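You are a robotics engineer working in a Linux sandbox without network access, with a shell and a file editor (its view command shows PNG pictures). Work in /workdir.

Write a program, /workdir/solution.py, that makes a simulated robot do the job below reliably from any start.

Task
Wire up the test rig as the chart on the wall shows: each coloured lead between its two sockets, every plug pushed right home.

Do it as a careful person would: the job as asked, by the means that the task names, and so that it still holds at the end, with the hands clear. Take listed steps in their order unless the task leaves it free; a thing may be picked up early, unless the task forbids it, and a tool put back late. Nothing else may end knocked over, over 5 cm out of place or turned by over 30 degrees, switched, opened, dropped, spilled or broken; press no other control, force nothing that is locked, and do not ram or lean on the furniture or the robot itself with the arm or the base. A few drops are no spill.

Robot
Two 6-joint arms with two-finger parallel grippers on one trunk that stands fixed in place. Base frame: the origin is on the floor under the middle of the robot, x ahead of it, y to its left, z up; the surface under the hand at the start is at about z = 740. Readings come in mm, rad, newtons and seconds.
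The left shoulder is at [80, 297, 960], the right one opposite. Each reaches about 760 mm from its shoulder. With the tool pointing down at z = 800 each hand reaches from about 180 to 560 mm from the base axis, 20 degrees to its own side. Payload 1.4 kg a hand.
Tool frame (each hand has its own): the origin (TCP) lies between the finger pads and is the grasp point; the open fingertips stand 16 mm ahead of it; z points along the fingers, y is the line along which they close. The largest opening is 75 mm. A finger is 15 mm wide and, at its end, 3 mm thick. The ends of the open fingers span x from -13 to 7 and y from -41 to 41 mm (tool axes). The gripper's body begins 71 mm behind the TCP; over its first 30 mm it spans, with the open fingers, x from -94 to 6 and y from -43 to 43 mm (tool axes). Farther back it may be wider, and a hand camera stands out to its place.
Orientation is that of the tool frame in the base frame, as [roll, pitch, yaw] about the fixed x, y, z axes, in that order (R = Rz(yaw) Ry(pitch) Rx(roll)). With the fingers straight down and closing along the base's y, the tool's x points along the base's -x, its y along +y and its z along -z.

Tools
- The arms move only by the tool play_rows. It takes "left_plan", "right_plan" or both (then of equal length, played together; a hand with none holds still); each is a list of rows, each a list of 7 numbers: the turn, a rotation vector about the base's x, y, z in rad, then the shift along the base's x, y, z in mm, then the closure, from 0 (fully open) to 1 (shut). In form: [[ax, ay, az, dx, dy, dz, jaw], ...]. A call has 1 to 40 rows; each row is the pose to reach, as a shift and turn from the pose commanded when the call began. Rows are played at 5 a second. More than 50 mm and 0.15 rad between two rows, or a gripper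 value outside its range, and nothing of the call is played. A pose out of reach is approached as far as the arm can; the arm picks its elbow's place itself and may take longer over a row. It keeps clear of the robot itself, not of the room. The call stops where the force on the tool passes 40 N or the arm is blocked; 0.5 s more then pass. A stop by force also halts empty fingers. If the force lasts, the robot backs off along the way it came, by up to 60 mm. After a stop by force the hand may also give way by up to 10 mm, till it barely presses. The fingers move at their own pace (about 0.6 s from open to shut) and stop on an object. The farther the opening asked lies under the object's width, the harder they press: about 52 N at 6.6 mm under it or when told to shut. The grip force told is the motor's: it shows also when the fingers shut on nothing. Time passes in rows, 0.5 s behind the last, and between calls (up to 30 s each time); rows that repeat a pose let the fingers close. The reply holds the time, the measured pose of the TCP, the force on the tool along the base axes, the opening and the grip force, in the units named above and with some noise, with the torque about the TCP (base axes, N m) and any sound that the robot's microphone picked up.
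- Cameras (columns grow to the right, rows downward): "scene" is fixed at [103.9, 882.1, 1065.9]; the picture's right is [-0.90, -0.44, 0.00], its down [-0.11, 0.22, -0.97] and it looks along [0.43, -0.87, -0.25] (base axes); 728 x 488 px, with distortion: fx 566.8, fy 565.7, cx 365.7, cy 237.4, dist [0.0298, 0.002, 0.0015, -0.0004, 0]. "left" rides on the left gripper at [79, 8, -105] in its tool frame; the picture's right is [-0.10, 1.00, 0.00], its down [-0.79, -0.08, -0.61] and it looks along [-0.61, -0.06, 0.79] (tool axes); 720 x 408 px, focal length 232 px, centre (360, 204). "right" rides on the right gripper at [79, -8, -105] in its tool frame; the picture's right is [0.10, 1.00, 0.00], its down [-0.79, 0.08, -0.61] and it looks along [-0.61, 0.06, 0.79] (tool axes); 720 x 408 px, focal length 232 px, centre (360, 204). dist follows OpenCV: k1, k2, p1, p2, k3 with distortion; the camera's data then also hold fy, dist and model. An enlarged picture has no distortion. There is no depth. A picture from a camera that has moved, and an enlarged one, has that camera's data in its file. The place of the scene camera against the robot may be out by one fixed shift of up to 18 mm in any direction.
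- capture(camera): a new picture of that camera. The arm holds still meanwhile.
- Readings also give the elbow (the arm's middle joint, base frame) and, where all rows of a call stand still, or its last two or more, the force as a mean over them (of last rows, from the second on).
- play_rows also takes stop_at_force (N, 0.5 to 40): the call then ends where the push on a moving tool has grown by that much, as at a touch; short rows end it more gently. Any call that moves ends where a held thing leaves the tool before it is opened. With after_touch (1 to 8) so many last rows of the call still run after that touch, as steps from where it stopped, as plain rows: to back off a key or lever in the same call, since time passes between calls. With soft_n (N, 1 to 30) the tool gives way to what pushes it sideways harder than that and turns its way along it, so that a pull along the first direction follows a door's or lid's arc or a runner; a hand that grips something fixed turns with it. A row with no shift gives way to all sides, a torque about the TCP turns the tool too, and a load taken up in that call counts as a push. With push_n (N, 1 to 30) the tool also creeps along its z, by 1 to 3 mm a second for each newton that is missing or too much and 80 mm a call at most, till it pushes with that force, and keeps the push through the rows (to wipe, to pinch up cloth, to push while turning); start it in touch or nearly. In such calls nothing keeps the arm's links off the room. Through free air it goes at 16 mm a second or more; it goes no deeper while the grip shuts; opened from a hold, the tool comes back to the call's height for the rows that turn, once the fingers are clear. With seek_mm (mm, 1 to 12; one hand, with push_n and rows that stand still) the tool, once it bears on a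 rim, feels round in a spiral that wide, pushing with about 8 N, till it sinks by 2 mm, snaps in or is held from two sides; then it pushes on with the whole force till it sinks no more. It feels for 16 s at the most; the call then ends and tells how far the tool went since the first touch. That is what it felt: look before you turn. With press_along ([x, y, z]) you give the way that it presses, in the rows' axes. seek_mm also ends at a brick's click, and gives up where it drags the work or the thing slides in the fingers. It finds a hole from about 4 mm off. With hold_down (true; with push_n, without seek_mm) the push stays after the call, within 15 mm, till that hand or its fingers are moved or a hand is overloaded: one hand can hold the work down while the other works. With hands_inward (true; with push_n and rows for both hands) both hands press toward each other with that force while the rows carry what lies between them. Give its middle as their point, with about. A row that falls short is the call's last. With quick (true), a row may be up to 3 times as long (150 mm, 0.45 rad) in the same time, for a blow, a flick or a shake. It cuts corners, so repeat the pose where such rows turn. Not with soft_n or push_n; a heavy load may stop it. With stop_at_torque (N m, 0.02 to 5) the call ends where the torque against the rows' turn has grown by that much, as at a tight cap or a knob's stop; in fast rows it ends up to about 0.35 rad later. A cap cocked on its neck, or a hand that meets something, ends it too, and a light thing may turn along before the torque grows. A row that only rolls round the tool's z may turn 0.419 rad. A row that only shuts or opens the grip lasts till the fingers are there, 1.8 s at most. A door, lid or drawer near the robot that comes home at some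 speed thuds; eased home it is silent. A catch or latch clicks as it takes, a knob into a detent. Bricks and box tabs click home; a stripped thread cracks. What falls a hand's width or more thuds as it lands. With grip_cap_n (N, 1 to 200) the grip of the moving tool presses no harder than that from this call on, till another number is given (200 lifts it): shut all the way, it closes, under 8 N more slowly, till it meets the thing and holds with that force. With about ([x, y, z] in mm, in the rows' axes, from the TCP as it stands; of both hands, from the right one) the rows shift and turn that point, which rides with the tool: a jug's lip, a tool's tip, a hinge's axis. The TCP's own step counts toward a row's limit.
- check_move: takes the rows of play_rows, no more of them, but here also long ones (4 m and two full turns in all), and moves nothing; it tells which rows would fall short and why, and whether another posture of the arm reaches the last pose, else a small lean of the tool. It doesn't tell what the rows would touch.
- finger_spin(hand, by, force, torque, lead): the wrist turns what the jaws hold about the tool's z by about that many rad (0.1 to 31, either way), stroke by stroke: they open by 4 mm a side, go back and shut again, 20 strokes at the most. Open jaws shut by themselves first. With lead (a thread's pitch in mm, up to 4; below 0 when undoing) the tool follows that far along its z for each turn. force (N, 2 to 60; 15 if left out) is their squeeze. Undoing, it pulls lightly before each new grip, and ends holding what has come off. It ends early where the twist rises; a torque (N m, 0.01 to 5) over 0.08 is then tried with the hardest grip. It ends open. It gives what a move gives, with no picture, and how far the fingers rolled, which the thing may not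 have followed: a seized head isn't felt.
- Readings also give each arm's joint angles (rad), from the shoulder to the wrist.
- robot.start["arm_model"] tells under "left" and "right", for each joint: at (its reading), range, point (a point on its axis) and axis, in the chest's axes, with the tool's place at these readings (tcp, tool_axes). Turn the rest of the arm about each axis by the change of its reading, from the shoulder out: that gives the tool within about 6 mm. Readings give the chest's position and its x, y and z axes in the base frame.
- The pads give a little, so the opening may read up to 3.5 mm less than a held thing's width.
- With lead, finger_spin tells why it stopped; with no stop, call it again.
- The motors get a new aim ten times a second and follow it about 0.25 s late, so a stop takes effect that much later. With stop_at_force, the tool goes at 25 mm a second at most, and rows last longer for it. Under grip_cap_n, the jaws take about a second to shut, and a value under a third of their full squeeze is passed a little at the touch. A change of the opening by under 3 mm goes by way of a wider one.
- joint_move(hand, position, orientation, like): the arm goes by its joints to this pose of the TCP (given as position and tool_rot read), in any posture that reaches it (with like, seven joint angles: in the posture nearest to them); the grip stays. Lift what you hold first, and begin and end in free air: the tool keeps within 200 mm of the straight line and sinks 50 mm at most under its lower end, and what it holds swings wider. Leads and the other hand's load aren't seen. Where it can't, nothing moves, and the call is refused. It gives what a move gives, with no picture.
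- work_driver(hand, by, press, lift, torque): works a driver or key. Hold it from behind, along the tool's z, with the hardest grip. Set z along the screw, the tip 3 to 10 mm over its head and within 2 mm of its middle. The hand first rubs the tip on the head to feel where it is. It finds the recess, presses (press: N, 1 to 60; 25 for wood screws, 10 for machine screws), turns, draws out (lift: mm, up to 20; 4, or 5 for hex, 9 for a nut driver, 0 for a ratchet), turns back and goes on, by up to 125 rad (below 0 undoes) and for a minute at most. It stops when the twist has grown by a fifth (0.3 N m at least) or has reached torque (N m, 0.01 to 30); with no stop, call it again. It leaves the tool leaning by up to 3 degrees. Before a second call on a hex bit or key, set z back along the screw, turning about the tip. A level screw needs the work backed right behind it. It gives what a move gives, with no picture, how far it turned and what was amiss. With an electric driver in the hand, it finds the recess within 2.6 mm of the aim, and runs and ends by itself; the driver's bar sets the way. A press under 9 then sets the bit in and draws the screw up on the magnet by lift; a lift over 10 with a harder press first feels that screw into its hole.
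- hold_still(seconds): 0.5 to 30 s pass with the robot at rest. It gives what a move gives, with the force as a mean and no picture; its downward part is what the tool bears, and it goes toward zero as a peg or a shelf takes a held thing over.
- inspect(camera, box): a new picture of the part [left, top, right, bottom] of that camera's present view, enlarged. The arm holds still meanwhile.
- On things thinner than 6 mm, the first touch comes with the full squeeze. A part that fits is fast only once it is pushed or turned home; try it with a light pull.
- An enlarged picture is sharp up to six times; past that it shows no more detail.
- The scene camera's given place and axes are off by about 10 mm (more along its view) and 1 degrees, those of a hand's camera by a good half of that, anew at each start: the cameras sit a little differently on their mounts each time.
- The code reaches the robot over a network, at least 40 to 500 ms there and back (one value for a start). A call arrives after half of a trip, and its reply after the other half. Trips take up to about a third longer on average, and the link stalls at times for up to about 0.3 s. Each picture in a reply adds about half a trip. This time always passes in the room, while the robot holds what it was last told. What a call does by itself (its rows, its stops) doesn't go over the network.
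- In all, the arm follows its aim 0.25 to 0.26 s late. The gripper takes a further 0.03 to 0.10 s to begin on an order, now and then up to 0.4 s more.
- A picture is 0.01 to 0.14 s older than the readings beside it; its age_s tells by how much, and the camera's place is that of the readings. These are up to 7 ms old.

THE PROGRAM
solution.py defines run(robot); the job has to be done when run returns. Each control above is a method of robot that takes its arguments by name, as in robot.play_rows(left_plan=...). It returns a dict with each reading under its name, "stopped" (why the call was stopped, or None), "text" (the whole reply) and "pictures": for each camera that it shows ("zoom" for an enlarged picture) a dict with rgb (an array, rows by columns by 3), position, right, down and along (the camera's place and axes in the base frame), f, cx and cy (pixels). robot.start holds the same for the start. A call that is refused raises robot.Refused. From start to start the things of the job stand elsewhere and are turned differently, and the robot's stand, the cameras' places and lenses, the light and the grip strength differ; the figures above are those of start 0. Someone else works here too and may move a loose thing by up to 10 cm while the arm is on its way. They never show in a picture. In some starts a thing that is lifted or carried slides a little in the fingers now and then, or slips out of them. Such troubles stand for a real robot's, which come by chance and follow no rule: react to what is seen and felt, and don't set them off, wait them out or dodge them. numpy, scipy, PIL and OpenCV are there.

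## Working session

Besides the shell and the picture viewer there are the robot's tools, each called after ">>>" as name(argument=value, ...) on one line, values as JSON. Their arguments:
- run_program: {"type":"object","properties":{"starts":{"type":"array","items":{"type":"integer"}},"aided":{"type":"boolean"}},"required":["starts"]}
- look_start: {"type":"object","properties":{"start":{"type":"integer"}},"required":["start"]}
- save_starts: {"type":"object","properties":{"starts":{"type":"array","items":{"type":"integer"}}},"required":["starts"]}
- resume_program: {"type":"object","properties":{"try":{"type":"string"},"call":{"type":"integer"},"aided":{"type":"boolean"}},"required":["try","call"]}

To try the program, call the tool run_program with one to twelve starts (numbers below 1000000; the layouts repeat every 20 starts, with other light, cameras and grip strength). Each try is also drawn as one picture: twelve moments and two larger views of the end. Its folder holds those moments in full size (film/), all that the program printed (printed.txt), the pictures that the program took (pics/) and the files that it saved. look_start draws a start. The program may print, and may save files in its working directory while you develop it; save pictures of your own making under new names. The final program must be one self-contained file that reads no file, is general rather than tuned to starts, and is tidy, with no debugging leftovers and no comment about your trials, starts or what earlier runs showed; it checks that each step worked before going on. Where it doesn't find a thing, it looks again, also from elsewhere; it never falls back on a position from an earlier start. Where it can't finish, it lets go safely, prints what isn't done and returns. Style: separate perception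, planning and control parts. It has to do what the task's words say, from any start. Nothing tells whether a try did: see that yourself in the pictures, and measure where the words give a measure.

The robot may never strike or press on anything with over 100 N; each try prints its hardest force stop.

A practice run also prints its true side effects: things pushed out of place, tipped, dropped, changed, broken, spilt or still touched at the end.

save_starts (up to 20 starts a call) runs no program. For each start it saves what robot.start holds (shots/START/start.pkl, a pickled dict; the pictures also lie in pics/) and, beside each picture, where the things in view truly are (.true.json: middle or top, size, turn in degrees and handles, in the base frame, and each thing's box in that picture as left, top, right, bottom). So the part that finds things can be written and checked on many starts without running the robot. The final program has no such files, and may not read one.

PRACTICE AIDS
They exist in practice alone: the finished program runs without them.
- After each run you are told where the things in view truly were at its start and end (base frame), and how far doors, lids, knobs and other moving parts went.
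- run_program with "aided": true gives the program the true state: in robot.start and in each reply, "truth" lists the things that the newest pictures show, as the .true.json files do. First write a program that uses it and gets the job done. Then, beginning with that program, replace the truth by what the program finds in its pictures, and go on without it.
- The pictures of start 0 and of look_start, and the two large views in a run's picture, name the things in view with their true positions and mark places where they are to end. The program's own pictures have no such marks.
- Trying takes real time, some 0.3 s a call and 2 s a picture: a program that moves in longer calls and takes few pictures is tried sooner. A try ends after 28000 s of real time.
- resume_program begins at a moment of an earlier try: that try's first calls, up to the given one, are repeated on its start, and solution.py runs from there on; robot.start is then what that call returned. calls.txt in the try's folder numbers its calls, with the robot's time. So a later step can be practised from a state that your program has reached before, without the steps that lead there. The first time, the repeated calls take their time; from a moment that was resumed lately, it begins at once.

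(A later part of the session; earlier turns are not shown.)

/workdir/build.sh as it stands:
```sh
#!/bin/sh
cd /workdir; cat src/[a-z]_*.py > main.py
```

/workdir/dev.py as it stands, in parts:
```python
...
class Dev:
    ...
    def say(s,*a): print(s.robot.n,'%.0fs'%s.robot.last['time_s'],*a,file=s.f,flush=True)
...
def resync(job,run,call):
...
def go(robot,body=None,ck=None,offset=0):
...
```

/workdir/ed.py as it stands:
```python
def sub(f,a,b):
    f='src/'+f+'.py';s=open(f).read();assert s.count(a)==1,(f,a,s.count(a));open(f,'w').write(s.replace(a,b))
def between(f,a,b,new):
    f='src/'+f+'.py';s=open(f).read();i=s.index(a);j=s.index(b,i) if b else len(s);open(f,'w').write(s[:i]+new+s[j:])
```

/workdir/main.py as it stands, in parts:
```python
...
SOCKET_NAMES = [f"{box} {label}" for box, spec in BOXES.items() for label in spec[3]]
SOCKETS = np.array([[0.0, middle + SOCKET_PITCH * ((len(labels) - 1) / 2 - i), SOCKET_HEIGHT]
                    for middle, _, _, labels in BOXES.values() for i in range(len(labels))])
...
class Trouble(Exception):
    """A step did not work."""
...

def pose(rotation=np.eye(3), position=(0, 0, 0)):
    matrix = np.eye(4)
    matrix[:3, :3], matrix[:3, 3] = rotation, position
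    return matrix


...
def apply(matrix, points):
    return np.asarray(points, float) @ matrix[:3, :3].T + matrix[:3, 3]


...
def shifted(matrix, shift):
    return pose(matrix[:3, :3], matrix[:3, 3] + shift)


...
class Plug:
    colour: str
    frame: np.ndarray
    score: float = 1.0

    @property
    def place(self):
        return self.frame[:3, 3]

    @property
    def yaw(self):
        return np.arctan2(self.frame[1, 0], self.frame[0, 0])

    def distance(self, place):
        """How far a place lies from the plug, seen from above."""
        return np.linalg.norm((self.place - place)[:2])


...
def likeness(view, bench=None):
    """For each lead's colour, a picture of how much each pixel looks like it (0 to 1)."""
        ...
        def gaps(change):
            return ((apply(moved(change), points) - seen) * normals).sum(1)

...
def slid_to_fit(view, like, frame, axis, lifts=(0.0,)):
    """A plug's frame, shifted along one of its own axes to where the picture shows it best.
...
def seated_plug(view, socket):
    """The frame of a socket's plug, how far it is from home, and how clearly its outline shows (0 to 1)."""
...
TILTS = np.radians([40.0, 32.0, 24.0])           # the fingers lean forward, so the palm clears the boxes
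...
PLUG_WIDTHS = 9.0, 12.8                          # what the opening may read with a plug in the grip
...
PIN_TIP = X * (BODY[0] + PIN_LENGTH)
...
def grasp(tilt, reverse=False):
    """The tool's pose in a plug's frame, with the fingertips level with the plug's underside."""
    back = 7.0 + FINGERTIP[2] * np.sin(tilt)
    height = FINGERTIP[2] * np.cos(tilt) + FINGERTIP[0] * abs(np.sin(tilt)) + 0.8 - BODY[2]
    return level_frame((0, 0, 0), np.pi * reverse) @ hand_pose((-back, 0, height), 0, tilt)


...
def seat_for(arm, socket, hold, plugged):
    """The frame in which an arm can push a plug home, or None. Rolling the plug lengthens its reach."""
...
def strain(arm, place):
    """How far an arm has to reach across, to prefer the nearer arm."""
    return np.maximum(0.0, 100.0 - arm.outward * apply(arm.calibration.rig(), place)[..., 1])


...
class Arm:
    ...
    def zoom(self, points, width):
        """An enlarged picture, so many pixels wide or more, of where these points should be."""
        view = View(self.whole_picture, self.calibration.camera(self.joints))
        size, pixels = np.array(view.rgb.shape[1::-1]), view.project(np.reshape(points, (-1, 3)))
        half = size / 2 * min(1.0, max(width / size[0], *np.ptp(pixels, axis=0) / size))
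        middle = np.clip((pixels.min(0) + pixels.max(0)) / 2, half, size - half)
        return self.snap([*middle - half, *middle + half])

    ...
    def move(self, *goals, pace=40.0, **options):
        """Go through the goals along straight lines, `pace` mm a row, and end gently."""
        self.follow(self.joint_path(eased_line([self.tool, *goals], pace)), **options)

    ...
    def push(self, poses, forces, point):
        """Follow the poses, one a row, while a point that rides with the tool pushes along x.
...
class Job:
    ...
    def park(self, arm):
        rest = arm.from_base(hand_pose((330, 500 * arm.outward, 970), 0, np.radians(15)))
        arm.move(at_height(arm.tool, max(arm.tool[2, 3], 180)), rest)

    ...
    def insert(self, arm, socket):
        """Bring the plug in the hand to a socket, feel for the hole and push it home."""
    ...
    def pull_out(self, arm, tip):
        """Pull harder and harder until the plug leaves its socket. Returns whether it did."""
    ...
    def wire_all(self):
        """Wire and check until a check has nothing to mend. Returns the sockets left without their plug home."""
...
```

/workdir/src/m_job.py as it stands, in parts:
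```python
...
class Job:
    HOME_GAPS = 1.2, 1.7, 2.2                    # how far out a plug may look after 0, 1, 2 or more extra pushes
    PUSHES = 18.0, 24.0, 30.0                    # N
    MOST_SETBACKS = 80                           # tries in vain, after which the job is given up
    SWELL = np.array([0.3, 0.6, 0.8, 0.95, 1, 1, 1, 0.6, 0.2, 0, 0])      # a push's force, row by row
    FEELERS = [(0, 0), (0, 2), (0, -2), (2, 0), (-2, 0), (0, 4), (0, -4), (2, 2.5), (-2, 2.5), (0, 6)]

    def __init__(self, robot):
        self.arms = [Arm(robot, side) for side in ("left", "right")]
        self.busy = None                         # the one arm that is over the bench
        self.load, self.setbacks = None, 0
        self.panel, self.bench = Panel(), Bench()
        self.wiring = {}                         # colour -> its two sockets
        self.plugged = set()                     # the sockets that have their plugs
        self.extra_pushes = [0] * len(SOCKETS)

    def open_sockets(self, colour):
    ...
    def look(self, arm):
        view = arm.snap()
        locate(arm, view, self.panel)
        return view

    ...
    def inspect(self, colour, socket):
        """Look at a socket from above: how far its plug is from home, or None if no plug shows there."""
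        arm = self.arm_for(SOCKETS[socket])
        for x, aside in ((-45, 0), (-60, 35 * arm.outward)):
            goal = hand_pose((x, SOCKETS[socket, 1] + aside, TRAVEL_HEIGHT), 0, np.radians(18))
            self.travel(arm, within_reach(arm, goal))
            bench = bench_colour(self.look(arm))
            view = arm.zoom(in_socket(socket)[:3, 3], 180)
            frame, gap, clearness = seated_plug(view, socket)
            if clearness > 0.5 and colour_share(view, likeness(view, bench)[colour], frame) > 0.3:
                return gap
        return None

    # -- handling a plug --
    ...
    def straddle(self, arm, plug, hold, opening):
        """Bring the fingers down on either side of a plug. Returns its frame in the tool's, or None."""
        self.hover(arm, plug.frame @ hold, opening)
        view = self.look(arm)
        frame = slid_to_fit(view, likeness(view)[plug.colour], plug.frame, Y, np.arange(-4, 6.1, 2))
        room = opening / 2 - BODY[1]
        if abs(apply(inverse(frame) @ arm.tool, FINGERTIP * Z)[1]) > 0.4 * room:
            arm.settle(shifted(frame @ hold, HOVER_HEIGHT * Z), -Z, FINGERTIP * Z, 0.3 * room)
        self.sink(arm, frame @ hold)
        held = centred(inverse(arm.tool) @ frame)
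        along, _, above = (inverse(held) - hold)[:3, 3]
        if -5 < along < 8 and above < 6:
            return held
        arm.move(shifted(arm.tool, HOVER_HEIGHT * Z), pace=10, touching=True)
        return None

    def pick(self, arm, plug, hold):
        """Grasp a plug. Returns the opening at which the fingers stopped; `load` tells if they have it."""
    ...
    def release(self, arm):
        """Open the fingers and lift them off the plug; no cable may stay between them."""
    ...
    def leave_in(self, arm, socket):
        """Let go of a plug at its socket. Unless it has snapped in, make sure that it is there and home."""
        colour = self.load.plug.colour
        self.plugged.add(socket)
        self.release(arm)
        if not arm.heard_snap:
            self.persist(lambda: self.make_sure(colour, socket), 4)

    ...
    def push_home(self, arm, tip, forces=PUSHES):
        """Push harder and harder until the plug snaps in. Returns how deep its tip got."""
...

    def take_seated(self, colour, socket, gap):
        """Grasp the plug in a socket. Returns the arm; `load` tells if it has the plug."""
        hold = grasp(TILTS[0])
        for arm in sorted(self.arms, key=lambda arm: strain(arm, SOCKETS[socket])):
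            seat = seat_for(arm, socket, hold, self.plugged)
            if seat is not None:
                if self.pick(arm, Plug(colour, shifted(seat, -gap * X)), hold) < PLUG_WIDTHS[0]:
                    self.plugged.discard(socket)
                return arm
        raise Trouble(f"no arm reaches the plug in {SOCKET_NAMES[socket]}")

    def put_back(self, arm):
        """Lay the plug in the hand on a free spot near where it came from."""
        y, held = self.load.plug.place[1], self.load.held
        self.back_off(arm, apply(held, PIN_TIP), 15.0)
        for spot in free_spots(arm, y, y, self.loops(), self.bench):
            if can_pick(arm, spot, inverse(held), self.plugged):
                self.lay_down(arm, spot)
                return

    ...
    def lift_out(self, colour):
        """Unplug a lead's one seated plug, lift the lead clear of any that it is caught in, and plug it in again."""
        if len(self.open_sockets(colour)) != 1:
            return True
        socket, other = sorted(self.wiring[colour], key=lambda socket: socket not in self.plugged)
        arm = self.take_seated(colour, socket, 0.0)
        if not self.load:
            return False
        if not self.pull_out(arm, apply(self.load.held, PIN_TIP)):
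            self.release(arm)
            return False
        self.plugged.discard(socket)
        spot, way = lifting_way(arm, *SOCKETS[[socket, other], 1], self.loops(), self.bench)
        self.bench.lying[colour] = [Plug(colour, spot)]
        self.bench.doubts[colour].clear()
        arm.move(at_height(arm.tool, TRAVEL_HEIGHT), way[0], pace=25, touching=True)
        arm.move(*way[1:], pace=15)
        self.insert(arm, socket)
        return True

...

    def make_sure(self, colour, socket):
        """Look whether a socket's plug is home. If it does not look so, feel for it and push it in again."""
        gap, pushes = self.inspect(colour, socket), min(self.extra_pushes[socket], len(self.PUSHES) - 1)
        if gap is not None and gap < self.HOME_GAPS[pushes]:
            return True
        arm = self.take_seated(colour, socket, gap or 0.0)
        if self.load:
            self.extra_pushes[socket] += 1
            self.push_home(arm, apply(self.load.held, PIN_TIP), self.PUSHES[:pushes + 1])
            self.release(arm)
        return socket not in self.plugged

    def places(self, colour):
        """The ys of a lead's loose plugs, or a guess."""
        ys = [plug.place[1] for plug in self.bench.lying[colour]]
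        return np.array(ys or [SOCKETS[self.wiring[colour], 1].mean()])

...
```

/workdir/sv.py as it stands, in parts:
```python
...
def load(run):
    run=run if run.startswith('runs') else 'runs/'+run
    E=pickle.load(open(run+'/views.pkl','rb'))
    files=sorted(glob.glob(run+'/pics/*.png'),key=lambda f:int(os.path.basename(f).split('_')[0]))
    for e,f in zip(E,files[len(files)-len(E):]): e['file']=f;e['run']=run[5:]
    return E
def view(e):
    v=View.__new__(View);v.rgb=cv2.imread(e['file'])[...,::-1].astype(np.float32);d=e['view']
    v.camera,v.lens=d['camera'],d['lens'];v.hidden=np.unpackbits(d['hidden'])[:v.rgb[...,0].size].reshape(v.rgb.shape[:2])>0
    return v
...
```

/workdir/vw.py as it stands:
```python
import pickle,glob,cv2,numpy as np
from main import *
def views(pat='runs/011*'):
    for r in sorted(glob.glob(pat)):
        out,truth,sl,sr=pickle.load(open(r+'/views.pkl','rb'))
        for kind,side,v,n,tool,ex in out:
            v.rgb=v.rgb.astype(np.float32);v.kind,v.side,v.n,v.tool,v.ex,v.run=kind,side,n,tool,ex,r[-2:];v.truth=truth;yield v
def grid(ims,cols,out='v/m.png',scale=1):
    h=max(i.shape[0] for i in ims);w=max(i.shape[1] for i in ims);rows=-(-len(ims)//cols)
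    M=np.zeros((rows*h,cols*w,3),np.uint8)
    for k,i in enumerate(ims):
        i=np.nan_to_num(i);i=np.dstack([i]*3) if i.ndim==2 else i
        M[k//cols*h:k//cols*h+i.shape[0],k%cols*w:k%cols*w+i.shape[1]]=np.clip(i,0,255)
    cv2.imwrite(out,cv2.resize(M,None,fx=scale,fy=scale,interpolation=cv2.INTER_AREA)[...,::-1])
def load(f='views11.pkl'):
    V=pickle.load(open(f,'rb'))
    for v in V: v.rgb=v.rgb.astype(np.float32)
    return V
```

View /workdir/runs/030_start255/film.png

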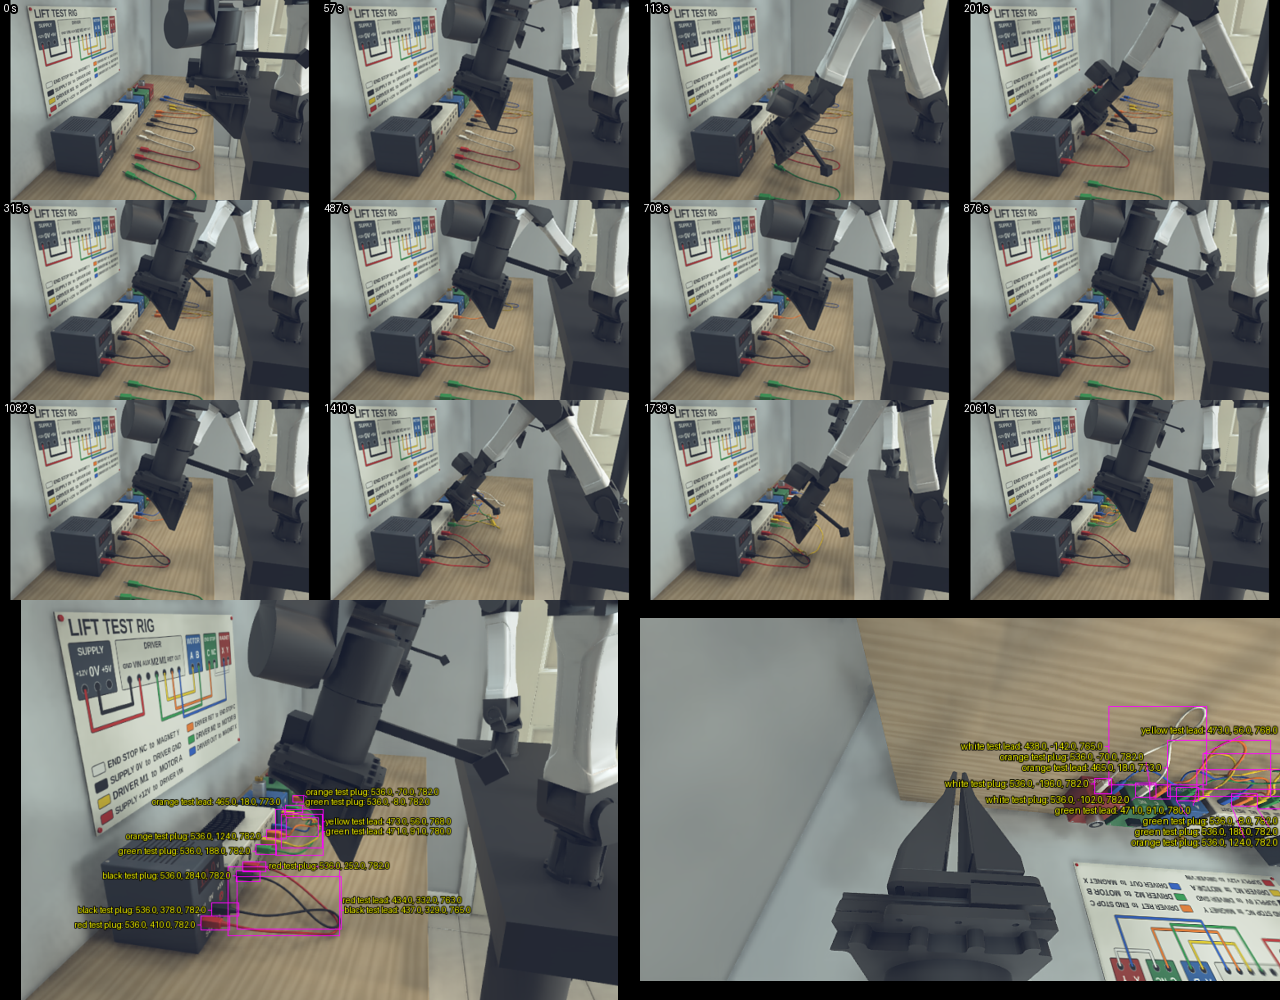

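```bash
cd /workdir; python3 - <<'E'
import pickle,numpy as np,glob,collections
O=pickle.load(open('/tmp/o26.pkl','rb'))
R=collections.defaultdict(dict)
for o in O: R[o[0][5:]].setdefault(o[2],o[3][3])
for f in sorted(glob.glob('runs/028*/trace.txt')+glob.glob('runs/030*/trace.txt')):
    for l in open(f):
        w=l.split()
        if w[2:3]==['INSPECT'] and w[-1]!='None': R[f[5:-10]].setdefault(int(w[3]),float(w[-1]))
res=[]
for r,g in R.items():
    v=np.array([g.get(s,np.nan) for s in range(16) if s not in(2,5)]);m=np.nanmedian(v);res+=list(v-m)
    print(r[-8:],'%.2f'%m,' '.join('%4.1f'%x for x in v-m))
res=np.array(res);res=res[np.isfinite(res)];print([(t,(res>=t).mean().round(3)) for t in(.5,.75,1,1.25)])
E
```

```text
_start77 0.00  0.2  0.2  0.0  0.0 -0.2  0.2 -1.0 -0.5 -0.5 -1.0 -0.2  0.2  0.2  0.0
_start89 0.50  0.0  0.0 -1.5  0.0 -0.2 -0.2  0.2  0.0 -0.5  0.2  0.0  0.0  0.2  0.0
_start91 0.25  0.2  0.2  0.0  0.2  0.0 -0.2  0.0 -0.8 -0.2  0.0  0.0  0.0  0.2  0.0
_start97 0.75  0.0  0.0 -0.2 -0.2 -0.2  0.0  0.0 -0.2  0.0  0.0  0.0  0.2 -0.5  0.0
_start99 1.00  0.2  0.5 -0.5  0.8 -0.2  0.0  nan  0.2 -0.2  nan  0.5 -0.2 -0.2  0.0
start119 0.50  0.5  0.5  0.0  0.0  0.0  0.0  0.0  0.0  0.2 -0.2  0.0  0.2  1.5  0.0
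_start65 0.75  0.0 -0.2  0.5  0.2  0.0  0.0  0.0  0.2  0.0  0.0  0.0  0.2  0.0  0.2
_start70 0.00  0.0  1.0  0.0  0.2 -0.2 -0.2 -0.5 -1.0  0.0 -1.0  0.2  0.2  0.2  0.2
_start72 0.50 -0.2 -0.2 -0.2  0.2  0.2  0.0 -0.2 -0.5  0.0  0.0  0.0  0.0  0.0  0.0
_start73 1.00 -0.2  0.2 -0.2  0.2  0.0  0.0  0.5 -0.2 -0.2 -0.2  0.0  0.2  0.0 -0.2
_start74 0.62  2.1  0.1 -0.4 -0.1  0.4  0.6  0.4  0.1  0.1 -1.6 -1.1 -0.4 -0.6 -0.6
_start75 0.38  0.1  0.1  0.1 -0.1 -0.1 -0.4 -0.4 -0.1  0.4  1.1 -0.6  0.1 -0.1  0.4
_start76 0.00  0.2  0.8  0.8  0.2  0.0 -0.2  0.2 -0.5 -1.0  0.8  0.0  0.0 -0.8  0.0
_start78 0.75  0.2  0.0  0.0  0.8  0.5 -1.0 -0.2  0.2 -0.2 -0.2  0.2  0.0  0.2  0.0
_start84 0.50  0.0 -0.2 -0.2  0.0 -0.2  1.0  0.2 -0.2  0.8 -0.8  0.0  0.0  0.0 -0.2
start124 0.00 -1.0  0.0  0.0  0.0  0.2  0.2  0.5  0.0 -0.8 -0.5 -0.5  0.2  0.0  0.0
start130 0.25 -0.5  0.0 -0.5  0.0 -0.5 -0.5  0.5 -1.2  0.2  0.5  0.5  0.0  0.2  0.0
start132 1.00  0.0  0.0  0.0  0.8  0.0 -0.8 -0.2  0.2  0.0  0.0  0.2  0.0  0.2  0.0
start134 0.00  0.5  0.2  0.2  0.0  0.2  0.0  0.0  0.0  0.0 -0.2  0.0  1.0  0.0  0.5
start137 -0.12  0.4  0.4  0.1 -0.9 -0.1  0.1  0.4 -0.4 -0.4 -0.4 -0.4  0.1  0.1 -0.1
start157 0.75  0.2  0.0  0.2  0.0 -0.2  0.2  0.0 -0.2 -0.2  0.0  0.0  0.0  0.0 -0.5
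start159 0.62  0.1  0.4 -0.4 -0.4 -0.4 -0.1  0.4 -0.6  0.1 -0.1  0.1  0.1  0.1 -0.1
start179 0.75  0.0  0.8 -0.5  0.0 -0.2  0.0  0.5 -0.2 -0.2 -0.2  0.0  0.0  0.0 -0.2
start206 0.75  0.2 -1.0  0.0  0.2  0.0  0.5  0.0  0.0 -0.2 -0.2 -0.5 -0.2  1.2  1.5
start210 1.00 -0.2 -0.5  0.0  0.8  0.0 -0.2  0.0 -0.2 -0.5  0.0  0.8  0.2  0.5 -0.5
start215 0.50  0.0  0.0 -0.2  0.0 -0.2 -0.5  0.5 -0.2 -0.2 -1.5  0.0  0.2  0.5  0.0
start218 0.00  0.8 -0.5  0.0  0.0 -0.2 -1.0  0.0  0.0 -1.0  0.0  0.0  0.0  0.2  0.0
start226 0.12  0.1 -0.1 -0.1 -0.4 -0.4  0.4  0.6  0.6 -0.1 -0.4 -0.6  0.6  0.4  0.4
start230 0.75  0.0  0.2  0.0  0.2  0.0 -0.2  0.0 -0.2 -0.2  0.0  0.5  0.5 -0.2  0.5
start246 0.75  0.0 -0.5 -0.2 -0.2  0.2  0.0 -0.5  0.0  0.2  0.0  0.0  0.2  0.0  0.2
start250 0.75  0.0  0.0  0.2  0.2  0.2  0.0 -0.2 -0.5 -0.2  0.5  0.5  0.0  0.0  0.2
start254 1.00  0.2 -0.2 -0.2  0.0  0.2  0.5  0.5  0.2  0.5  0.0  0.0 -0.2  0.0 -0.5
start255 1.00 -1.0  0.0  0.2 -0.5 10.0  4.8  0.5 -0.5 -1.2 -0.8  2.2 -0.2  0.5  0.0
start257 0.25  0.2  0.8 -0.5  0.2  0.0  0.2  0.0 -0.8 -0.5 -0.5 -0.2  0.0  0.0  0.0
start259 0.75  0.0  0.5 -0.5  0.0 -0.5 -0.5  0.2  0.0 -0.5  0.0  0.0  0.0  0.0 -0.2
[(0.5, np.float64(0.115)), (0.75, np.float64(0.047)), (1, np.float64(0.023)), (1.25, np.float64(0.014))]
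```

```bash
cd /workdir; cat > /tmp/e4.py <<'E'
from ed import *
sub('d_plugs','''    score: float = 1.0

''','''    score: float = 1.0
    seated: bool = False

''')
sub('m_job','''    HOME_GAPS = 1.2, 1.7, 2.2                    # how far out a plug may look after 0, 1, 2 or more extra pushes
''','''    LEEWAYS = 0.9, 1.2, 1.5                      # how far behind its fellows a plug may look, after 0, 1, 2 mendings
''')
sub('m_job','''        self.extra_pushes = [0] * len(SOCKETS)
''','''        self.mendings = [0] * len(SOCKETS)       # how often a socket's plug had to be pushed again
        self.gaps = [0.5] * 3                    # how far out plugs have looked; the cameras err alike on all
''')
sub('m_job','''        view = self.look(arm)
        frame = slid_to_fit(view, likeness(view)[plug.colour], plug.frame, Y, np.arange(-4, 6.1, 2))
''','''        view, frame = self.look(arm), plug.frame
        if not plug.seated:
            frame = slid_to_fit(view, likeness(view)[plug.colour], frame, Y, np.arange(-4, 6.1, 2))
''')
sub('m_job','''frame) > 0.3:
                return gap
''','''frame) > 0.3:
                self.gaps.append(gap)
                return gap
''')
between('m_job','    def take_seated(','    def put_back(','''    def take_seated(self, colour, socket, gap):
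        """Grasp the plug in a socket. Returns the arm and the opening at which its fingers stopped."""
        hold = grasp(TILTS[0])
        for arm in sorted(self.arms, key=lambda arm: strain(arm, SOCKETS[socket])):
            seat = seat_for(arm, socket, hold, self.plugged)
            if seat is not None:
                return arm, self.pick(arm, Plug(colour, shifted(seat, -gap * X), seated=True), hold)
        raise Trouble(f"no arm reaches the plug in {SOCKET_NAMES[socket]}")

''')
sub('m_job','''        arm = self.take_seated(colour, socket, 0.0)
        if not self.load:
            return False
''','''        arm, _ = self.take_seated(colour, socket, 0.0)
        if not self.load:
            self.make_sure(colour, socket)
            return False
''')
between('m_job','    def make_sure(','    def places(','''    def make_sure(self, colour, socket):
        """Look whether a socket's plug is home; if not, feel for it and push it again. Returns whether it is clear."""
        gap, mendings = self.inspect(colour, socket), min(self.mendings[socket], len(self.LEEWAYS) - 1)
        if gap is not None and gap < min(np.median(self.gaps), 1.0) + self.LEEWAYS[mendings]:
            return True
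        self.mendings[socket] += 1
        arm, width = self.take_seated(colour, socket, gap or 0.0)
        if self.load:
            self.push_home(arm, apply(self.load.held, PIN_TIP), self.PUSHES[:mendings + 1])
            self.release(arm)
        elif gap is None and width < PLUG_WIDTHS[0]:
            self.plugged.discard(socket)
        return socket not in self.plugged

''')
sub('m_job','''        self.plugged.add(socket)
        self.release(arm)
''','''        self.plugged.add(socket)
        self.mendings[socket] = 0
        self.release(arm)
''')
E
python3 /tmp/e4.py; ./build.sh; python3 dead.py; python3 -c "import main"; grep -n "def make_sure" -A16 src/m_job.py; ls runs/030_start259/*.ck; grep -n "INSERT 1 " -A8 runs/030_start259/trace.txt | cut -c1-120
```

```text
unused local push aim
418:    def make_sure(self, colour, socket):
419-        """Look whether a socket's plug is home; if not, feel for it and push it again. Returns whether it is clear."""
420-        gap, mendings = self.inspect(colour, socket), min(self.mendings[socket], len(self.LEEWAYS) - 1)
421-        if gap is not None and gap < min(np.median(self.gaps), 1.0) + self.LEEWAYS[mendings]:
422-            return True
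423-        self.mendings[socket] += 1
424-        arm, width = self.take_seated(colour, socket, gap or 0.0)
425-        if self.load:
426-            self.push_home(arm, apply(self.load.held, PIN_TIP), self.PUSHES[:mendings + 1])
427-            self.release(arm)
428-        elif gap is None and width < PLUG_WIDTHS[0]:
429-            self.plugged.discard(socket)
430-        return socket not in self.plugged
431-
432-    def places(self, colour):
433-        """The ys of a lead's loose plugs, or a guess."""
434-        ys = [plug.place[1] for plug in self.bench.lying[colour]]
runs/030_start259/ck1050.ck
runs/030_start259/ck1130.ck
runs/030_start259/ck119.ck
runs/030_start259/ck255.ck
runs/030_start259/ck28.ck
runs/030_start259/ck497.ck
runs/030_start259/ck554.ck
runs/030_start259/ck606.ck
runs/030_start259/ck665.ck
runs/030_start259/ck719.ck
runs/030_start259/ck884.ck
73:465 1036s  INSERT 1 roll 1 seen dz -3.8 pitch -3
74-469 1051s   settle [1.3, 1.4, 0.6, 0.5]
75-470 1054s  push 8 [-4.1  0.6  0.2] -> [ 0.  -0.  -5.4] w 10.9 
76-474 1065s   settle [0.9, 0.8, 0.5]
77-475 1068s  push 8 [-3.9 -0.  -0.6] -> [ 1.9 -0.5 -5.4] w 10.9 
78-478 1076s  push 8 [-3.2 -0.5  2.4] -> [-1.4 -1.4 -2.9] w 10.9 
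79-482 1087s   settle [1.6, 1.0, 0.6]
80-483 1090s  push 8 [-4.7  0.6  2.4] -> [-0.6 -0.3 -2.5] w 10.9 
81-487 1102s   settle [0.9, 0.9, 0.5]
```

```bash
cd /workdir; cat > solution.py <<'E'
import sys; sys.path.insert(0,'/workdir')
import dev
from main import *
def body(job,d):
    dev.resync(job,'/workdir/runs/030_start259',719)
    job.mendings=[0]*16;job.gaps=[.5]*3
    for c,s in(('black',1),('black',3),('red',0)):
        d.info['socket']=s
        arm,w=job.take_seated(c,s,0.5)
        if job.load:
            job.push_home(arm,apply(job.load.held,PIN_TIP),job.PUSHES[:1]);job.release(arm)
        job.inspect(c,s)
    d.say('--- pull white out and drop it');d.info['socket']=15
    arm,w=job.take_seated('white',15,0.0)
    job.pull_out(arm,apply(job.load.held,PIN_TIP));arm.move(shifted(arm.tool,(-30,-30,-15)),touching=True);job.release(arm)
    d.say('--- pull black half out');d.info['socket']=1
    arm,w=job.take_seated('black',1,0.0);tip=apply(job.load.held,PIN_TIP)
    arm.push([shifted(arm.tool,-X*min(k,3)) for k in range(11)],-10*job.SWELL,tip);job.release(arm)
    print(job.wire_all());job.park(job.busy)
def run(robot): dev.go(robot,body,'/workdir/runs/030_start259/ck719.ck',719)
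E
```

```text
(no output)
```

>>> resume_program(try="030_start259", call=719)

```text
start 259: the program ran to its end; ended at 2299 s after 334 calls; force stops 0; side effects: none; picture: runs/031_start259/film.png
truly, at the start (base frame, mm): green test lead middle [315.0, 310.0, 744.0]; green test plug middle [385.0, 392.0, 746.0], turned -58.0 degrees; green test plug middle [418.0, 365.0, 746.0], turned -53.0 degrees; red test lead middle [327.0, 285.0, 745.0]; red test plug middle [429.0, 302.0, 746.0], turned -97.0 degrees; red test plug middle [444.0, 260.0, 746.0], turned -95.0 degrees; white test lead middle [311.0, 217.0, 742.0]; white test plug middle [423.0, 206.0, 746.0], turned -106.0 degrees; white test plug middle [411.0, 166.0, 746.0], turned -106.0 degrees; black test lead middle [335.0, 58.0, 743.0]; black test plug middle [435.0, 112.0, 746.0], turned -73.0 degrees; black test plug middle [444.0, 71.0, 746.0], turned -73.0 degrees; orange test lead middle [318.0, 6.0, 743.0]; orange test plug middle [424.0, 35.0, 746.0], turned -83.0 degrees; orange test plug middle [430.0, -5.0, 746.0], turned -87.0 degrees; yellow test lead middle [250.0, -110.0, 742.0]
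truly, at the end (base frame, mm): green test lead middle [425.0, 134.0, 775.0]; green test plug middle [486.0, -7.0, 782.0], turned 85.0 degrees; green test plug middle [486.0, 188.0, 782.0], turned -91.0 degrees; red test lead middle [421.0, 284.0, 774.0]; red test plug middle [485.0, 410.0, 782.0], turned -89.0 degrees; red test plug middle [486.0, 252.0, 782.0], turned -89.0 degrees; white test lead middle [388.0, -146.0, 762.0]; white test plug middle [486.0, -196.0, 782.0], turned -89.0 degrees; white test plug middle [486.0, -102.0, 782.0], turned -90.0 degrees; black test lead middle [403.0, 290.0, 767.0]; black test plug middle [486.0, 284.0, 782.0], turned -90.0 degrees; black test plug middle [486.0, 378.0, 782.0], turned 133.0 degrees; orange test lead middle [390.0, 26.0, 761.0]; orange test plug middle [486.0, 124.0, 782.0], turned -89.0 degrees; orange test plug middle [486.0, -70.0, 782.0], turned -90.0 degrees; yellow test lead middle [393.0, 90.0, 764.0]
Setback: no arm can take the black plug
Setback: no arm can take the black plug
[]
```

```bash
cd /workdir; cp bak/solution_v1.py solution.py; grep -v -E "settle|locate FAILED" runs/031_start259/trace.txt | awk '!/INSPECT/ || $6>=1.2 || $NF=="None"' | cut -c1-135
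```

```text
726 1668s PICK left black (-14 190 42.0) yaw 0 pitch 0 share 0.00 held [-0.9  0.5  0.3] w 10.9  end 1.4
727 1672s  push 18 [12.9  0.6  0.3] -> [13.1  2.5 -0. ] w 10.9 
734 1682s INSPECT 1 gap 1.2 aside 0.0 q 0.70 c 0.91 1.25
741 1700s PICK left black (-14 96 42.0) yaw 0 pitch 0 share 0.00 held [-0.3 -0.2 -0.3] w 10.9  end 1.4 end 1.6
742 1704s  push 18 [12.6  2.3 -0.1] -> [12.8  2.1 -0.4] w 10.9 
755 1729s PICK left red (-14 222 42.0) yaw 0 pitch 0 share 0.00 held [-0.8 -0.3  0.1] w 10.9  end 1.4 end 1.6 end 0.3
756 1733s  push 18 [12.9  0.1  0.2] -> [13.2  0.1 -0.2] w 10.9 
763 1743s --- pull white out and drop it
770 1762s PICK right white (-14 -384 42.0) yaw 0 pitch 0 share 0.00 held [ 2.1 -1.  -0.1] w 10.9  end 1.4 end 1.6 end 0.3 end -0.7
771 1765s SOUND ['heard: pop']
771 1765s  push -12 [13.3 -0.6  0.2] -> [-0.2  2.2  0.5] w 10.9 
777 1776s --- pull black half out
784 1793s PICK left black (-14 190 42.0) yaw 0 pitch 0 share 0.00 held [ 0.1 -0.3 -0.1] w 10.9  end 1.4 end 1.6 end 0.3 end -0.7 end 1.
785 1796s SOUND ['heard: pop']
785 1796s  push -10 [13.8  1.   0.4] -> [ 0.2  1.1 -0.9] w 10.9 
792 1807s INSPECT 0 gap 1.2 aside -0.8 q 0.92 c 0.95 1.25
798 1815s INSPECT 1 gap 9.0 aside -0.8 q 0.44 c 0.95 None
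808 1836s BLOCKED black (-14 190 42.0) yaw 0 pitch 0 share 0.00 w 0.0  end 1.4 end 1.6 end 0.3 end -0.7 end 1.3 end -1.0
848 1898s INSPECT 15 gap 11.8 aside 1.5 q 0.47 c 0.15 None
858 1920s BLOCKED white (-14 -384 42.0) yaw 0 pitch 0 share 0.00 w 0.0  end 1.4 end 1.6 end 0.3 end -0.7 end 1.3 end -1.0 end 0.4
860 1923s PLAN 0.0 white black {'whi': [-386], 'bla': [143]}
873 1949s PICK right white (-41 -386 6.0) yaw -32 pitch -0 share 0.95 held [ 6.8 -0.1  1.1] w 10.5 aside -2.5 hand 0.9 end 4.4
877 1955s  INSERT 15 roll 0 seen dz -0.4 pitch -1
879 1963s  push 8 [-5.6 -0.1 -0.4] -> [ 8.5 -0.1 -0.3] w 10.5 
880 1967s  push 18 [ 8.5 -0.1 -0.3] -> [14.4  0.1 -0.2] w 10.5 SNAP
887 1982s PLAN 0.0 black {'bla': [228]}
893 1990s TROUBLE no arm can take the black plug
901 2003s TROUBLE no arm can take the black plug
901 2003s LIFT black
908 2022s PICK left black (-14 96 42.0) yaw 0 pitch 0 share 0.94 held [-0.9  1.2 -0.4] w 10.9 aside -2.5 hand 0.9 end 4.4 end -0.1
909 2025s SOUND ['heard: pop']
909 2025s  push -12 [13.   1.4 -0.5] -> [-7.2  2.7 -7.9] w 10.9 
910 2027s  way (-100 260 6.0) yaw 25 pitch 0 [array([  0., 260., 540.]), array([  0., 260., 450.]), array([-170.,  178.,  230.])]
916 2047s  INSERT 3 roll 0 seen dz 0.8 pitch -1
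920 2061s  push 8 [-4.6  0.2 -0. ] -> [7.2 0.2 0. ] w 10.9 
921 2065s  push 18 [7.2 0.2 0. ] -> [13.4  0.5  0.1] w 10.9 SNAP
927 2076s EXAMINE none black (-100 260 6.0) yaw 25 pitch 0 ['(-122 202 6.0) yaw 60 pitch 0']
939 2100s PICK left black (-121 201 6.0) yaw 57 pitch -0 share 0.97 held [-0.4  0.5 -0.7] w 10.9 aside 0.0 hand -0.7 end 1.2
943 2108s  INSERT 1 roll 1 seen dz 1.0 pitch 5
945 2116s  push 8 [-4.7  0.5 -0. ] -> [6.3 0.  0.5] w 10.9 
946 2120s  push 18 [6.3 0.  0.5] -> [ 9.7 -0.1  0.4] w 10.9 
947 2123s STOP ['push_home', 'push'] stopped in row 11 (left hand): the arm was blocked; the commanded pose is now the measured one
947 2123s  push 24 [ 9.7 -0.1  0.4] -> [12.1 -0.2  2.2] w 10.9 
948 2126s STOP ['push_home', 'push'] stopped in row 9 (left hand): the arm was blocked; the commanded pose is now the measured one
948 2126s  push 30 [12.1 -0.2  2.2] -> [16.  -0.2  3.2] w 10.5 SNAP
955 2136s INSPECT 0 gap 1.2 aside -0.8 q 0.93 c 0.95 1.25
992 2195s INSPECT 14 gap 1.5 aside 0.0 q 0.94 c 0.95 1.5
998 2209s PICK right blue (-16 -352 42.0) yaw 0 pitch 0 share 0.97 held [-1.2 -0.2  0.1] w 10.9 aside 0.0 hand -0.7 end 1.2 end -0.9
999 2213s  push 18 [11.6 -0.4  0.9] -> [12.3 -0.4  0.2] w 10.9 
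1034 2268s INSPECT 8 gap 1.2 aside 0.0 q 0.92 c 0.94 1.25
1052 2294s INSPECT 0 gap 1.2 aside -0.8 q 0.92 c 0.92 1.25
1053 2299s END real 1080
```

```bash
cd /workdir; cat > /tmp/e5.py <<'E'
from ed import *
sub('m_job','''        """Look whether a socket's plug is home; if not, feel for it and push it again. Returns whether it is clear."""
''','''        """Look whether a socket's plug is home; if not, feel for it and push it in again.

        Returns whether the matter is settled: the plug is seen to be home, or it proves to be gone.
        """
''')
sub('m_job','elif gap is None and width < PLUG_WIDTHS[0]:','elif width < PLUG_WIDTHS[0] and (gap is None or mendings):')
E
python3 /tmp/e5.py; ./build.sh; python3 dead.py; cat > t27.py <<'E'
import glob
from sv import *
out=[]
for run in sorted(glob.glob('runs/02[45]*')+glob.glob('runs/028*')):
    E=load(run)
    for a,e in zip(E,E[1:]):
        if 'inspect' in e['stack'] and e['zoom'] and e['info']['socket'] in(1,4):
            v=view(e);s=e['info']['socket']+1
            f,g,q=seated_plug(v,s);out.append((s,g,q))
o=np.array(out);np.set_printoptions(precision=2)
for s in(2,5): print(s,np.sort(o[o[:,0]==s,2])[::-1][:10],'home-like',((o[:,0]==s)&(o[:,1]<2.5)&(o[:,2]>.5)).sum(),'of',(o[:,0]==s).sum())
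E
timeout 400 python3 t27.py; diff bak/solution_v1.py main.py | grep -c '^[<>]'
```

```text
unused local push aim
2 [0.42 0.38 0.38 0.38 0.37 0.37 0.37 0.37 0.37 0.37] home-like 0 of 24
5 [0.55 0.54 0.52 0.52 0.5  0.5  0.49 0.49 0.49 0.49] home-like 0 of 24
113
```

```bash
cd /workdir; cp main.py solution.py; cp main.py bak/solution_v2.py; cp -r src bak/src8; md5sum solution.py; python3 -c "import solution"
```

```text
19d7fc36e5216631528c156c12295321  solution.py
```

>>> run_program(starts=[275,279,274,266,270,277])

```text
start 275: the program ran to its end; ended at 1379 s after 715 calls; force stops 0; side effects: none; picture: runs/032_start275/film.png
truly, at the start (base frame, mm): green test lead middle [357.0, 425.0, 742.0]; green test plug middle [468.0, 408.0, 746.0], turned -110.0 degrees; green test plug middle [454.0, 368.0, 746.0], turned -110.0 degrees; red test lead middle [357.0, 315.0, 742.0]; red test plug middle [469.0, 322.0, 746.0], turned -97.0 degrees; red test plug middle [463.0, 281.0, 746.0], turned -97.0 degrees; white test lead middle [378.0, 220.0, 742.0]; white test plug middle [489.0, 209.0, 746.0], turned -106.0 degrees; white test plug middle [477.0, 168.0, 746.0], turned -106.0 degrees; black test lead middle [377.0, 104.0, 742.0]; black test plug middle [489.0, 107.0, 746.0], turned -99.0 degrees; black test plug middle [482.0, 65.0, 746.0], turned -99.0 degrees; orange test lead middle [368.0, -12.0, 744.0]; orange test plug middle [476.0, 21.0, 746.0], turned -83.0 degrees; orange test plug middle [478.0, -20.0, 746.0], turned -85.0 degrees; yellow test lead middle [320.0, -63.0, 743.0]
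truly, at the end (base frame, mm): green test lead middle [454.0, 90.0, 769.0]; green test plug middle [536.0, -8.0, 782.0], turned -91.0 degrees; green test plug middle [536.0, 188.0, 782.0], turned -90.0 degrees; red test lead middle [435.0, 331.0, 762.0]; red test plug middle [536.0, 410.0, 782.0], turned -90.0 degrees; red test plug middle [536.0, 252.0, 782.0], turned -90.0 degrees; white test lead middle [437.0, -150.0, 764.0]; white test plug middle [536.0, -196.0, 782.0], turned -90.0 degrees; white test plug middle [536.0, -102.0, 782.0], turned -90.0 degrees; black test lead middle [437.0, 328.0, 765.0]; black test plug middle [536.0, 284.0, 782.0], turned -90.0 degrees; black test plug middle [536.0, 378.0, 782.0], turned -90.0 degrees; orange test lead middle [440.0, 28.0, 761.0]; orange test plug middle [536.0, 124.0, 782.0], turned -90.0 degrees; orange test plug middle [536.0, -70.0, 782.0], turned -91.0 degrees; yellow test lead middle [437.0, 88.0, 766.0]
Setback: no arm can take the orange plug
Setback: the left arm does not reach [-107.   33.   36.]
Setback: the left arm does not reach [-207. -263.   36.]
Setback: the left arm does not reach [-207. -263.   36.]
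Setback: the left arm does not reach [-109.   24.   36.]
All leads are wired.

start 279: the program ran to its end; ended at 1121 s after 646 calls; force stops 0; side effects: none; picture: runs/032_start279/film.png
truly, at the start (base frame, mm): green test lead middle [315.0, 310.0, 744.0]; green test plug middle [385.0, 392.0, 746.0], turned -58.0 degrees; green test plug middle [418.0, 365.0, 746.0], turned -53.0 degrees; red test lead middle [327.0, 285.0, 745.0]; red test plug middle [429.0, 302.0, 746.0], turned -97.0 degrees; red test plug middle [444.0, 260.0, 746.0], turned -95.0 degrees; white test lead middle [311.0, 217.0, 742.0]; white test plug middle [423.0, 206.0, 746.0], turned -106.0 degrees; white test plug middle [411.0, 166.0, 746.0], turned -106.0 degrees; black test lead middle [335.0, 58.0, 743.0]; black test plug middle [435.0, 112.0, 746.0], turned -73.0 degrees; black test plug middle [444.0, 71.0, 746.0], turned -73.0 degrees; orange test lead middle [318.0, 6.0, 743.0]; orange test plug middle [424.0, 35.0, 746.0], turned -83.0 degrees; orange test plug middle [430.0, -5.0, 746.0], turned -87.0 degrees; yellow test lead middle [250.0, -110.0, 742.0]
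truly, at the end (base frame, mm): green test lead middle [426.0, 134.0, 774.0]; green test plug middle [486.0, -7.0, 782.0], turned 92.0 degrees; green test plug middle [486.0, 188.0, 782.0], turned -90.0 degrees; red test lead middle [427.0, 286.0, 773.0]; red test plug middle [486.0, 410.0, 782.0], turned -89.0 degrees; red test plug middle [485.0, 252.0, 782.0], turned -90.0 degrees; white test lead middle [387.0, -148.0, 764.0]; white test plug middle [486.0, -196.0, 782.0], turned -90.0 degrees; white test plug middle [486.0, -102.0, 782.0], turned -90.0 degrees; black test lead middle [445.0, 262.0, 779.0]; black test plug middle [486.0, 284.0, 782.0], turned -89.0 degrees; black test plug middle [486.0, 377.0, 782.0], turned -88.0 degrees; orange test lead middle [435.0, 68.0, 766.0]; orange test plug middle [486.0, 124.0, 782.0], turned -91.0 degrees; orange test plug middle [486.0, -70.0, 782.0], turned -91.0 degrees; yellow test lead middle [394.0, 90.0, 761.0]
All leads are wired.

start 274: the program ran to its end; ended at 1116 s after 608 calls; force stops 0; side effects: none; picture: runs/032_start274/film.png
truly, at the start (base frame, mm): green test lead middle [287.0, 401.0, 742.0]; green test plug middle [397.0, 418.0, 746.0], turned -92.0 degrees; green test plug middle [396.0, 376.0, 746.0], turned -92.0 degrees; red test lead middle [373.0, 364.0, 743.0]; red test plug middle [484.0, 365.0, 746.0], turned -100.0 degrees; red test plug middle [477.0, 324.0, 746.0], turned -100.0 degrees; white test lead middle [391.0, 286.0, 742.0]; white test plug middle [500.0, 261.0, 746.0], turned -114.0 degrees; white test plug middle [483.0, 222.0, 746.0], turned -114.0 degrees; black test lead middle [329.0, 141.0, 742.0]; black test plug middle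 [436.0, 174.0, 746.0], turned -84.0 degrees; black test plug middle [440.0, 132.0, 746.0], turned -84.0 degrees; orange test lead middle [350.0, 44.0, 742.0]; orange test plug middle [460.0, 64.0, 746.0], turned -90.0 degrees; orange test plug middle [459.0, 22.0, 746.0], turned -90.0 degrees; yellow test lead middle [290.0, -62.0, 742.0]
truly, at the end (base frame, mm): green test lead middle [459.0, 173.0, 778.0]; green test plug middle [536.0, 42.0, 782.0], turned -91.0 degrees; green test plug middle [536.0, 238.0, 782.0], turned -90.0 degrees; red test lead middle [450.0, 346.0, 786.0]; red test plug middle [536.0, 460.0, 782.0], turned -89.0 degrees; red test plug middle [536.0, 302.0, 782.0], turned -90.0 degrees; white test lead middle [437.0, -100.0, 762.0]; white test plug middle [536.0, -146.0, 782.0], turned -90.0 degrees; white test plug middle [536.0, -52.0, 782.0], turned -89.0 degrees; black test lead middle [438.0, 378.0, 762.0]; black test plug middle [536.0, 334.0, 782.0], turned -90.0 degrees; black test plug middle [536.0, 428.0, 782.0], turned -90.0 degrees; orange test lead middle [440.0, 77.0, 763.0]; orange test plug middle [536.0, 174.0, 782.0], turned -90.0 degrees; orange test plug middle [536.0, -20.0, 782.0], turned -90.0 degrees; yellow test lead middle [433.0, 141.0, 760.0]
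All leads are wired.

start 266: the program ran to its end; ended at 1151 s after 629 calls; force stops 0; side effects: none; picture: runs/032_start266/film.png
truly, at the start (base frame, mm): green test lead middle [368.0, 435.0, 742.0]; green test plug middle [478.0, 458.0, 746.0], turned -89.0 degrees; green test plug middle [479.0, 416.0, 746.0], turned -89.0 degrees; red test lead middle [378.0, 348.0, 742.0]; red test plug middle [487.0, 373.0, 746.0], turned -88.0 degrees; red test plug middle [489.0, 331.0, 746.0], turned -88.0 degrees; white test lead middle [362.0, 254.0, 742.0]; white test plug middle [474.0, 254.0, 746.0], turned -101.0 degrees; white test plug middle [467.0, 213.0, 746.0], turned -101.0 degrees; black test lead middle [392.0, 163.0, 743.0]; black test plug middle [503.0, 165.0, 746.0], turned -100.0 degrees; black test plug middle [495.0, 124.0, 746.0], turned -100.0 degrees; orange test lead middle [270.0, 142.0, 742.0]; orange test plug middle [382.0, 145.0, 746.0], turned -100.0 degrees; orange test plug middle [375.0, 103.0, 746.0], turned -100.0 degrees; yellow test lead middle [364.0, 7.0, 742.0]
truly, at the end (base frame, mm): green test lead middle [452.0, 140.0, 768.0]; green test plug middle [536.0, 42.0, 782.0], turned -90.0 degrees; green test plug middle [536.0, 238.0, 782.0], turned -90.0 degrees; red test lead middle [434.0, 381.0, 763.0]; red test plug middle [536.0, 460.0, 782.0], turned -90.0 degrees; red test plug middle [536.0, 302.0, 782.0], turned -90.0 degrees; white test lead middle [447.0, -118.0, 776.0]; white test plug middle [536.0, -52.0, 782.0], turned -90.0 degrees; white test plug middle [536.0, -146.0, 782.0], turned 89.0 degrees; black test lead middle [440.0, 381.0, 764.0]; black test plug middle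 [536.0, 334.0, 782.0], turned -90.0 degrees; black test plug middle [536.0, 428.0, 782.0], turned -90.0 degrees; orange test lead middle [441.0, 76.0, 759.0]; orange test plug middle [536.0, 174.0, 782.0], turned -89.0 degrees; orange test plug middle [536.0, -20.0, 782.0], turned -90.0 degrees; yellow test lead middle [455.0, 162.0, 786.0]
Setback: something holds the left hand back
All leads are wired.

start 270: the program ran to its end; ended at 1511 s after 917 calls; force stops 0; side effects: none; picture: runs/032_start270/film.png
truly, at the start (base frame, mm): green test lead middle [381.0, 298.0, 742.0]; green test plug middle [486.0, 337.0, 746.0], turned -80.0 degrees; green test plug middle [493.0, 295.0, 746.0], turned -80.0 degrees; red test lead middle [337.0, 150.0, 743.0]; red test plug middle [428.0, 209.0, 746.0], turned -75.0 degrees; red test plug middle [450.0, 171.0, 746.0], turned -68.0 degrees; white test lead middle [327.0, 121.0, 745.0]; white test plug middle [439.0, 107.0, 746.0], turned -106.0 degrees; white test plug middle [424.0, 68.0, 746.0], turned -105.0 degrees; black test lead middle [314.0, -16.0, 742.0]; black test plug middle [418.0, 26.0, 746.0], turned -79.0 degrees; black test plug middle [426.0, -16.0, 746.0], turned -79.0 degrees; orange test lead middle [325.0, -109.0, 744.0]; orange test plug middle [426.0, -59.0, 746.0], turned -75.0 degrees; orange test plug middle [435.0, -100.0, 746.0], turned -75.0 degrees; yellow test lead middle [288.0, -168.0, 743.0]
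truly, at the end (base frame, mm): green test lead middle [458.0, -8.0, 766.0]; green test plug middle [536.0, -108.0, 782.0], turned -91.0 degrees; green test plug middle [536.0, 88.0, 782.0], turned -89.0 degrees; red test lead middle [437.0, 222.0, 760.0]; red test plug middle [536.0, 310.0, 782.0], turned -90.0 degrees; red test plug middle [536.0, 152.0, 782.0], turned -90.0 degrees; white test lead middle [438.0, -228.0, 777.0]; white test plug middle [536.0, -296.0, 782.0], turned -91.0 degrees; white test plug middle [536.0, -202.0, 782.0], turned -90.0 degrees; black test lead middle [437.0, 227.0, 765.0]; black test plug middle [536.0, 184.0, 782.0], turned -90.0 degrees; black test plug middle [536.0, 278.0, 782.0], turned -90.0 degrees; orange test lead middle [443.0, -84.0, 759.0]; orange test plug middle [536.0, 24.0, 782.0], turned -89.0 degrees; orange test plug middle [536.0, -170.0, 782.0], turned -90.0 degrees; yellow test lead middle [453.0, -17.0, 771.0]
Setback: something holds the right hand back
All leads are wired.

start 277: the program ran to its end; ended at 1741 s after 870 calls; force stops 1, the hardest at 40 N; side effects: none; picture: runs/032_start277/film.png
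truly, at the start (base frame, mm): green test lead middle [271.0, 380.0, 742.0]; green test plug middle [383.0, 381.0, 746.0], turned -100.0 degrees; green test plug middle [376.0, 340.0, 746.0], turned -100.0 degrees; red test lead middle [273.0, 255.0, 742.0]; red test plug middle [381.0, 286.0, 746.0], turned -85.0 degrees; red test plug middle [384.0, 244.0, 746.0], turned -85.0 degrees; white test lead middle [298.0, 162.0, 742.0]; white test plug middle [400.0, 207.0, 746.0], turned -73.0 degrees; white test plug middle [410.0, 168.0, 746.0], turned -78.0 degrees; black test lead middle [261.0, 82.0, 754.0]; black test plug middle [363.0, 111.0, 746.0], turned -179.0 degrees; black test plug middle [372.0, 85.0, 746.0], turned 156.0 degrees; orange test lead middle [312.0, 56.0, 743.0]; orange test plug middle [423.0, 52.0, 746.0], turned -103.0 degrees; orange test plug middle [415.0, 11.0, 746.0], turned -106.0 degrees; yellow test lead middle [258.0, -65.0, 742.0]
truly, at the end (base frame, mm): green test lead middle [414.0, 101.0, 767.0]; green test plug middle [486.0, -8.0, 782.0], turned -91.0 degrees; green test plug middle [486.0, 188.0, 782.0], turned -90.0 degrees; red test lead middle [384.0, 331.0, 762.0]; red test plug middle [486.0, 410.0, 782.0], turned -90.0 degrees; red test plug middle [486.0, 252.0, 782.0], turned -90.0 degrees; white test lead middle [387.0, -130.0, 770.0]; white test plug middle [486.0, -196.0, 782.0], turned -90.0 degrees; white test plug middle [486.0, -102.0, 782.0], turned -91.0 degrees; black test lead middle [459.0, 264.0, 789.0]; black test plug middle [486.0, 284.0, 782.0], turned -86.0 degrees; black test plug middle [486.0, 378.0, 782.0], turned -90.0 degrees; orange test lead middle [397.0, 34.0, 753.0]; orange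 test plug middle [486.0, 124.0, 782.0], turned -89.0 degrees; orange test plug middle [486.0, -70.0, 782.0], turned -90.0 degrees; yellow test lead middle [393.0, 90.0, 764.0]
Setback: the right arm was stopped on its way
Setback: something holds the left hand back
All leads are wired.
```

```bash
cd /workdir; cat > fin.py <<'E'
"""fin.py RUNS... -> v/m.png: for each run the last close-ups of the sockets with yellow and blue plugs"""
import sys,glob,os,json,cv2,numpy as np
from vw import grid
ims=[]
for run in sys.argv[1:]:
    F=sorted(glob.glob('runs/'+run+'/pics/*zoom.png'),key=lambda f:int(os.path.basename(f).split('_')[0]))[-14:]
    ys=[json.load(open(f[:-3]+'json'))['position'][1] for f in F]
    if ys[0]<ys[-1]: F=F[::-1]
    for k in(6,8,12):
        im=np.ascontiguousarray(cv2.imread(F[k])[::-1,::-1,::-1][40:380,30:690])
        cv2.putText(im,run[-3:],(4,30),0,1,(0,0,0),5);cv2.putText(im,run[-3:],(4,30),0,1,(255,255,0),2);ims.append(im)
grid(ims,3 if len(ims)<=18 else 6,'v/m.png',0.65 if len(ims)<=18 else 0.5)
E
python3 fin.py $(cd runs; ls -d 032*); grep -n -i -E "stop|thud" runs/032_start277/calls.txt | head
```

```text
(no output)
```

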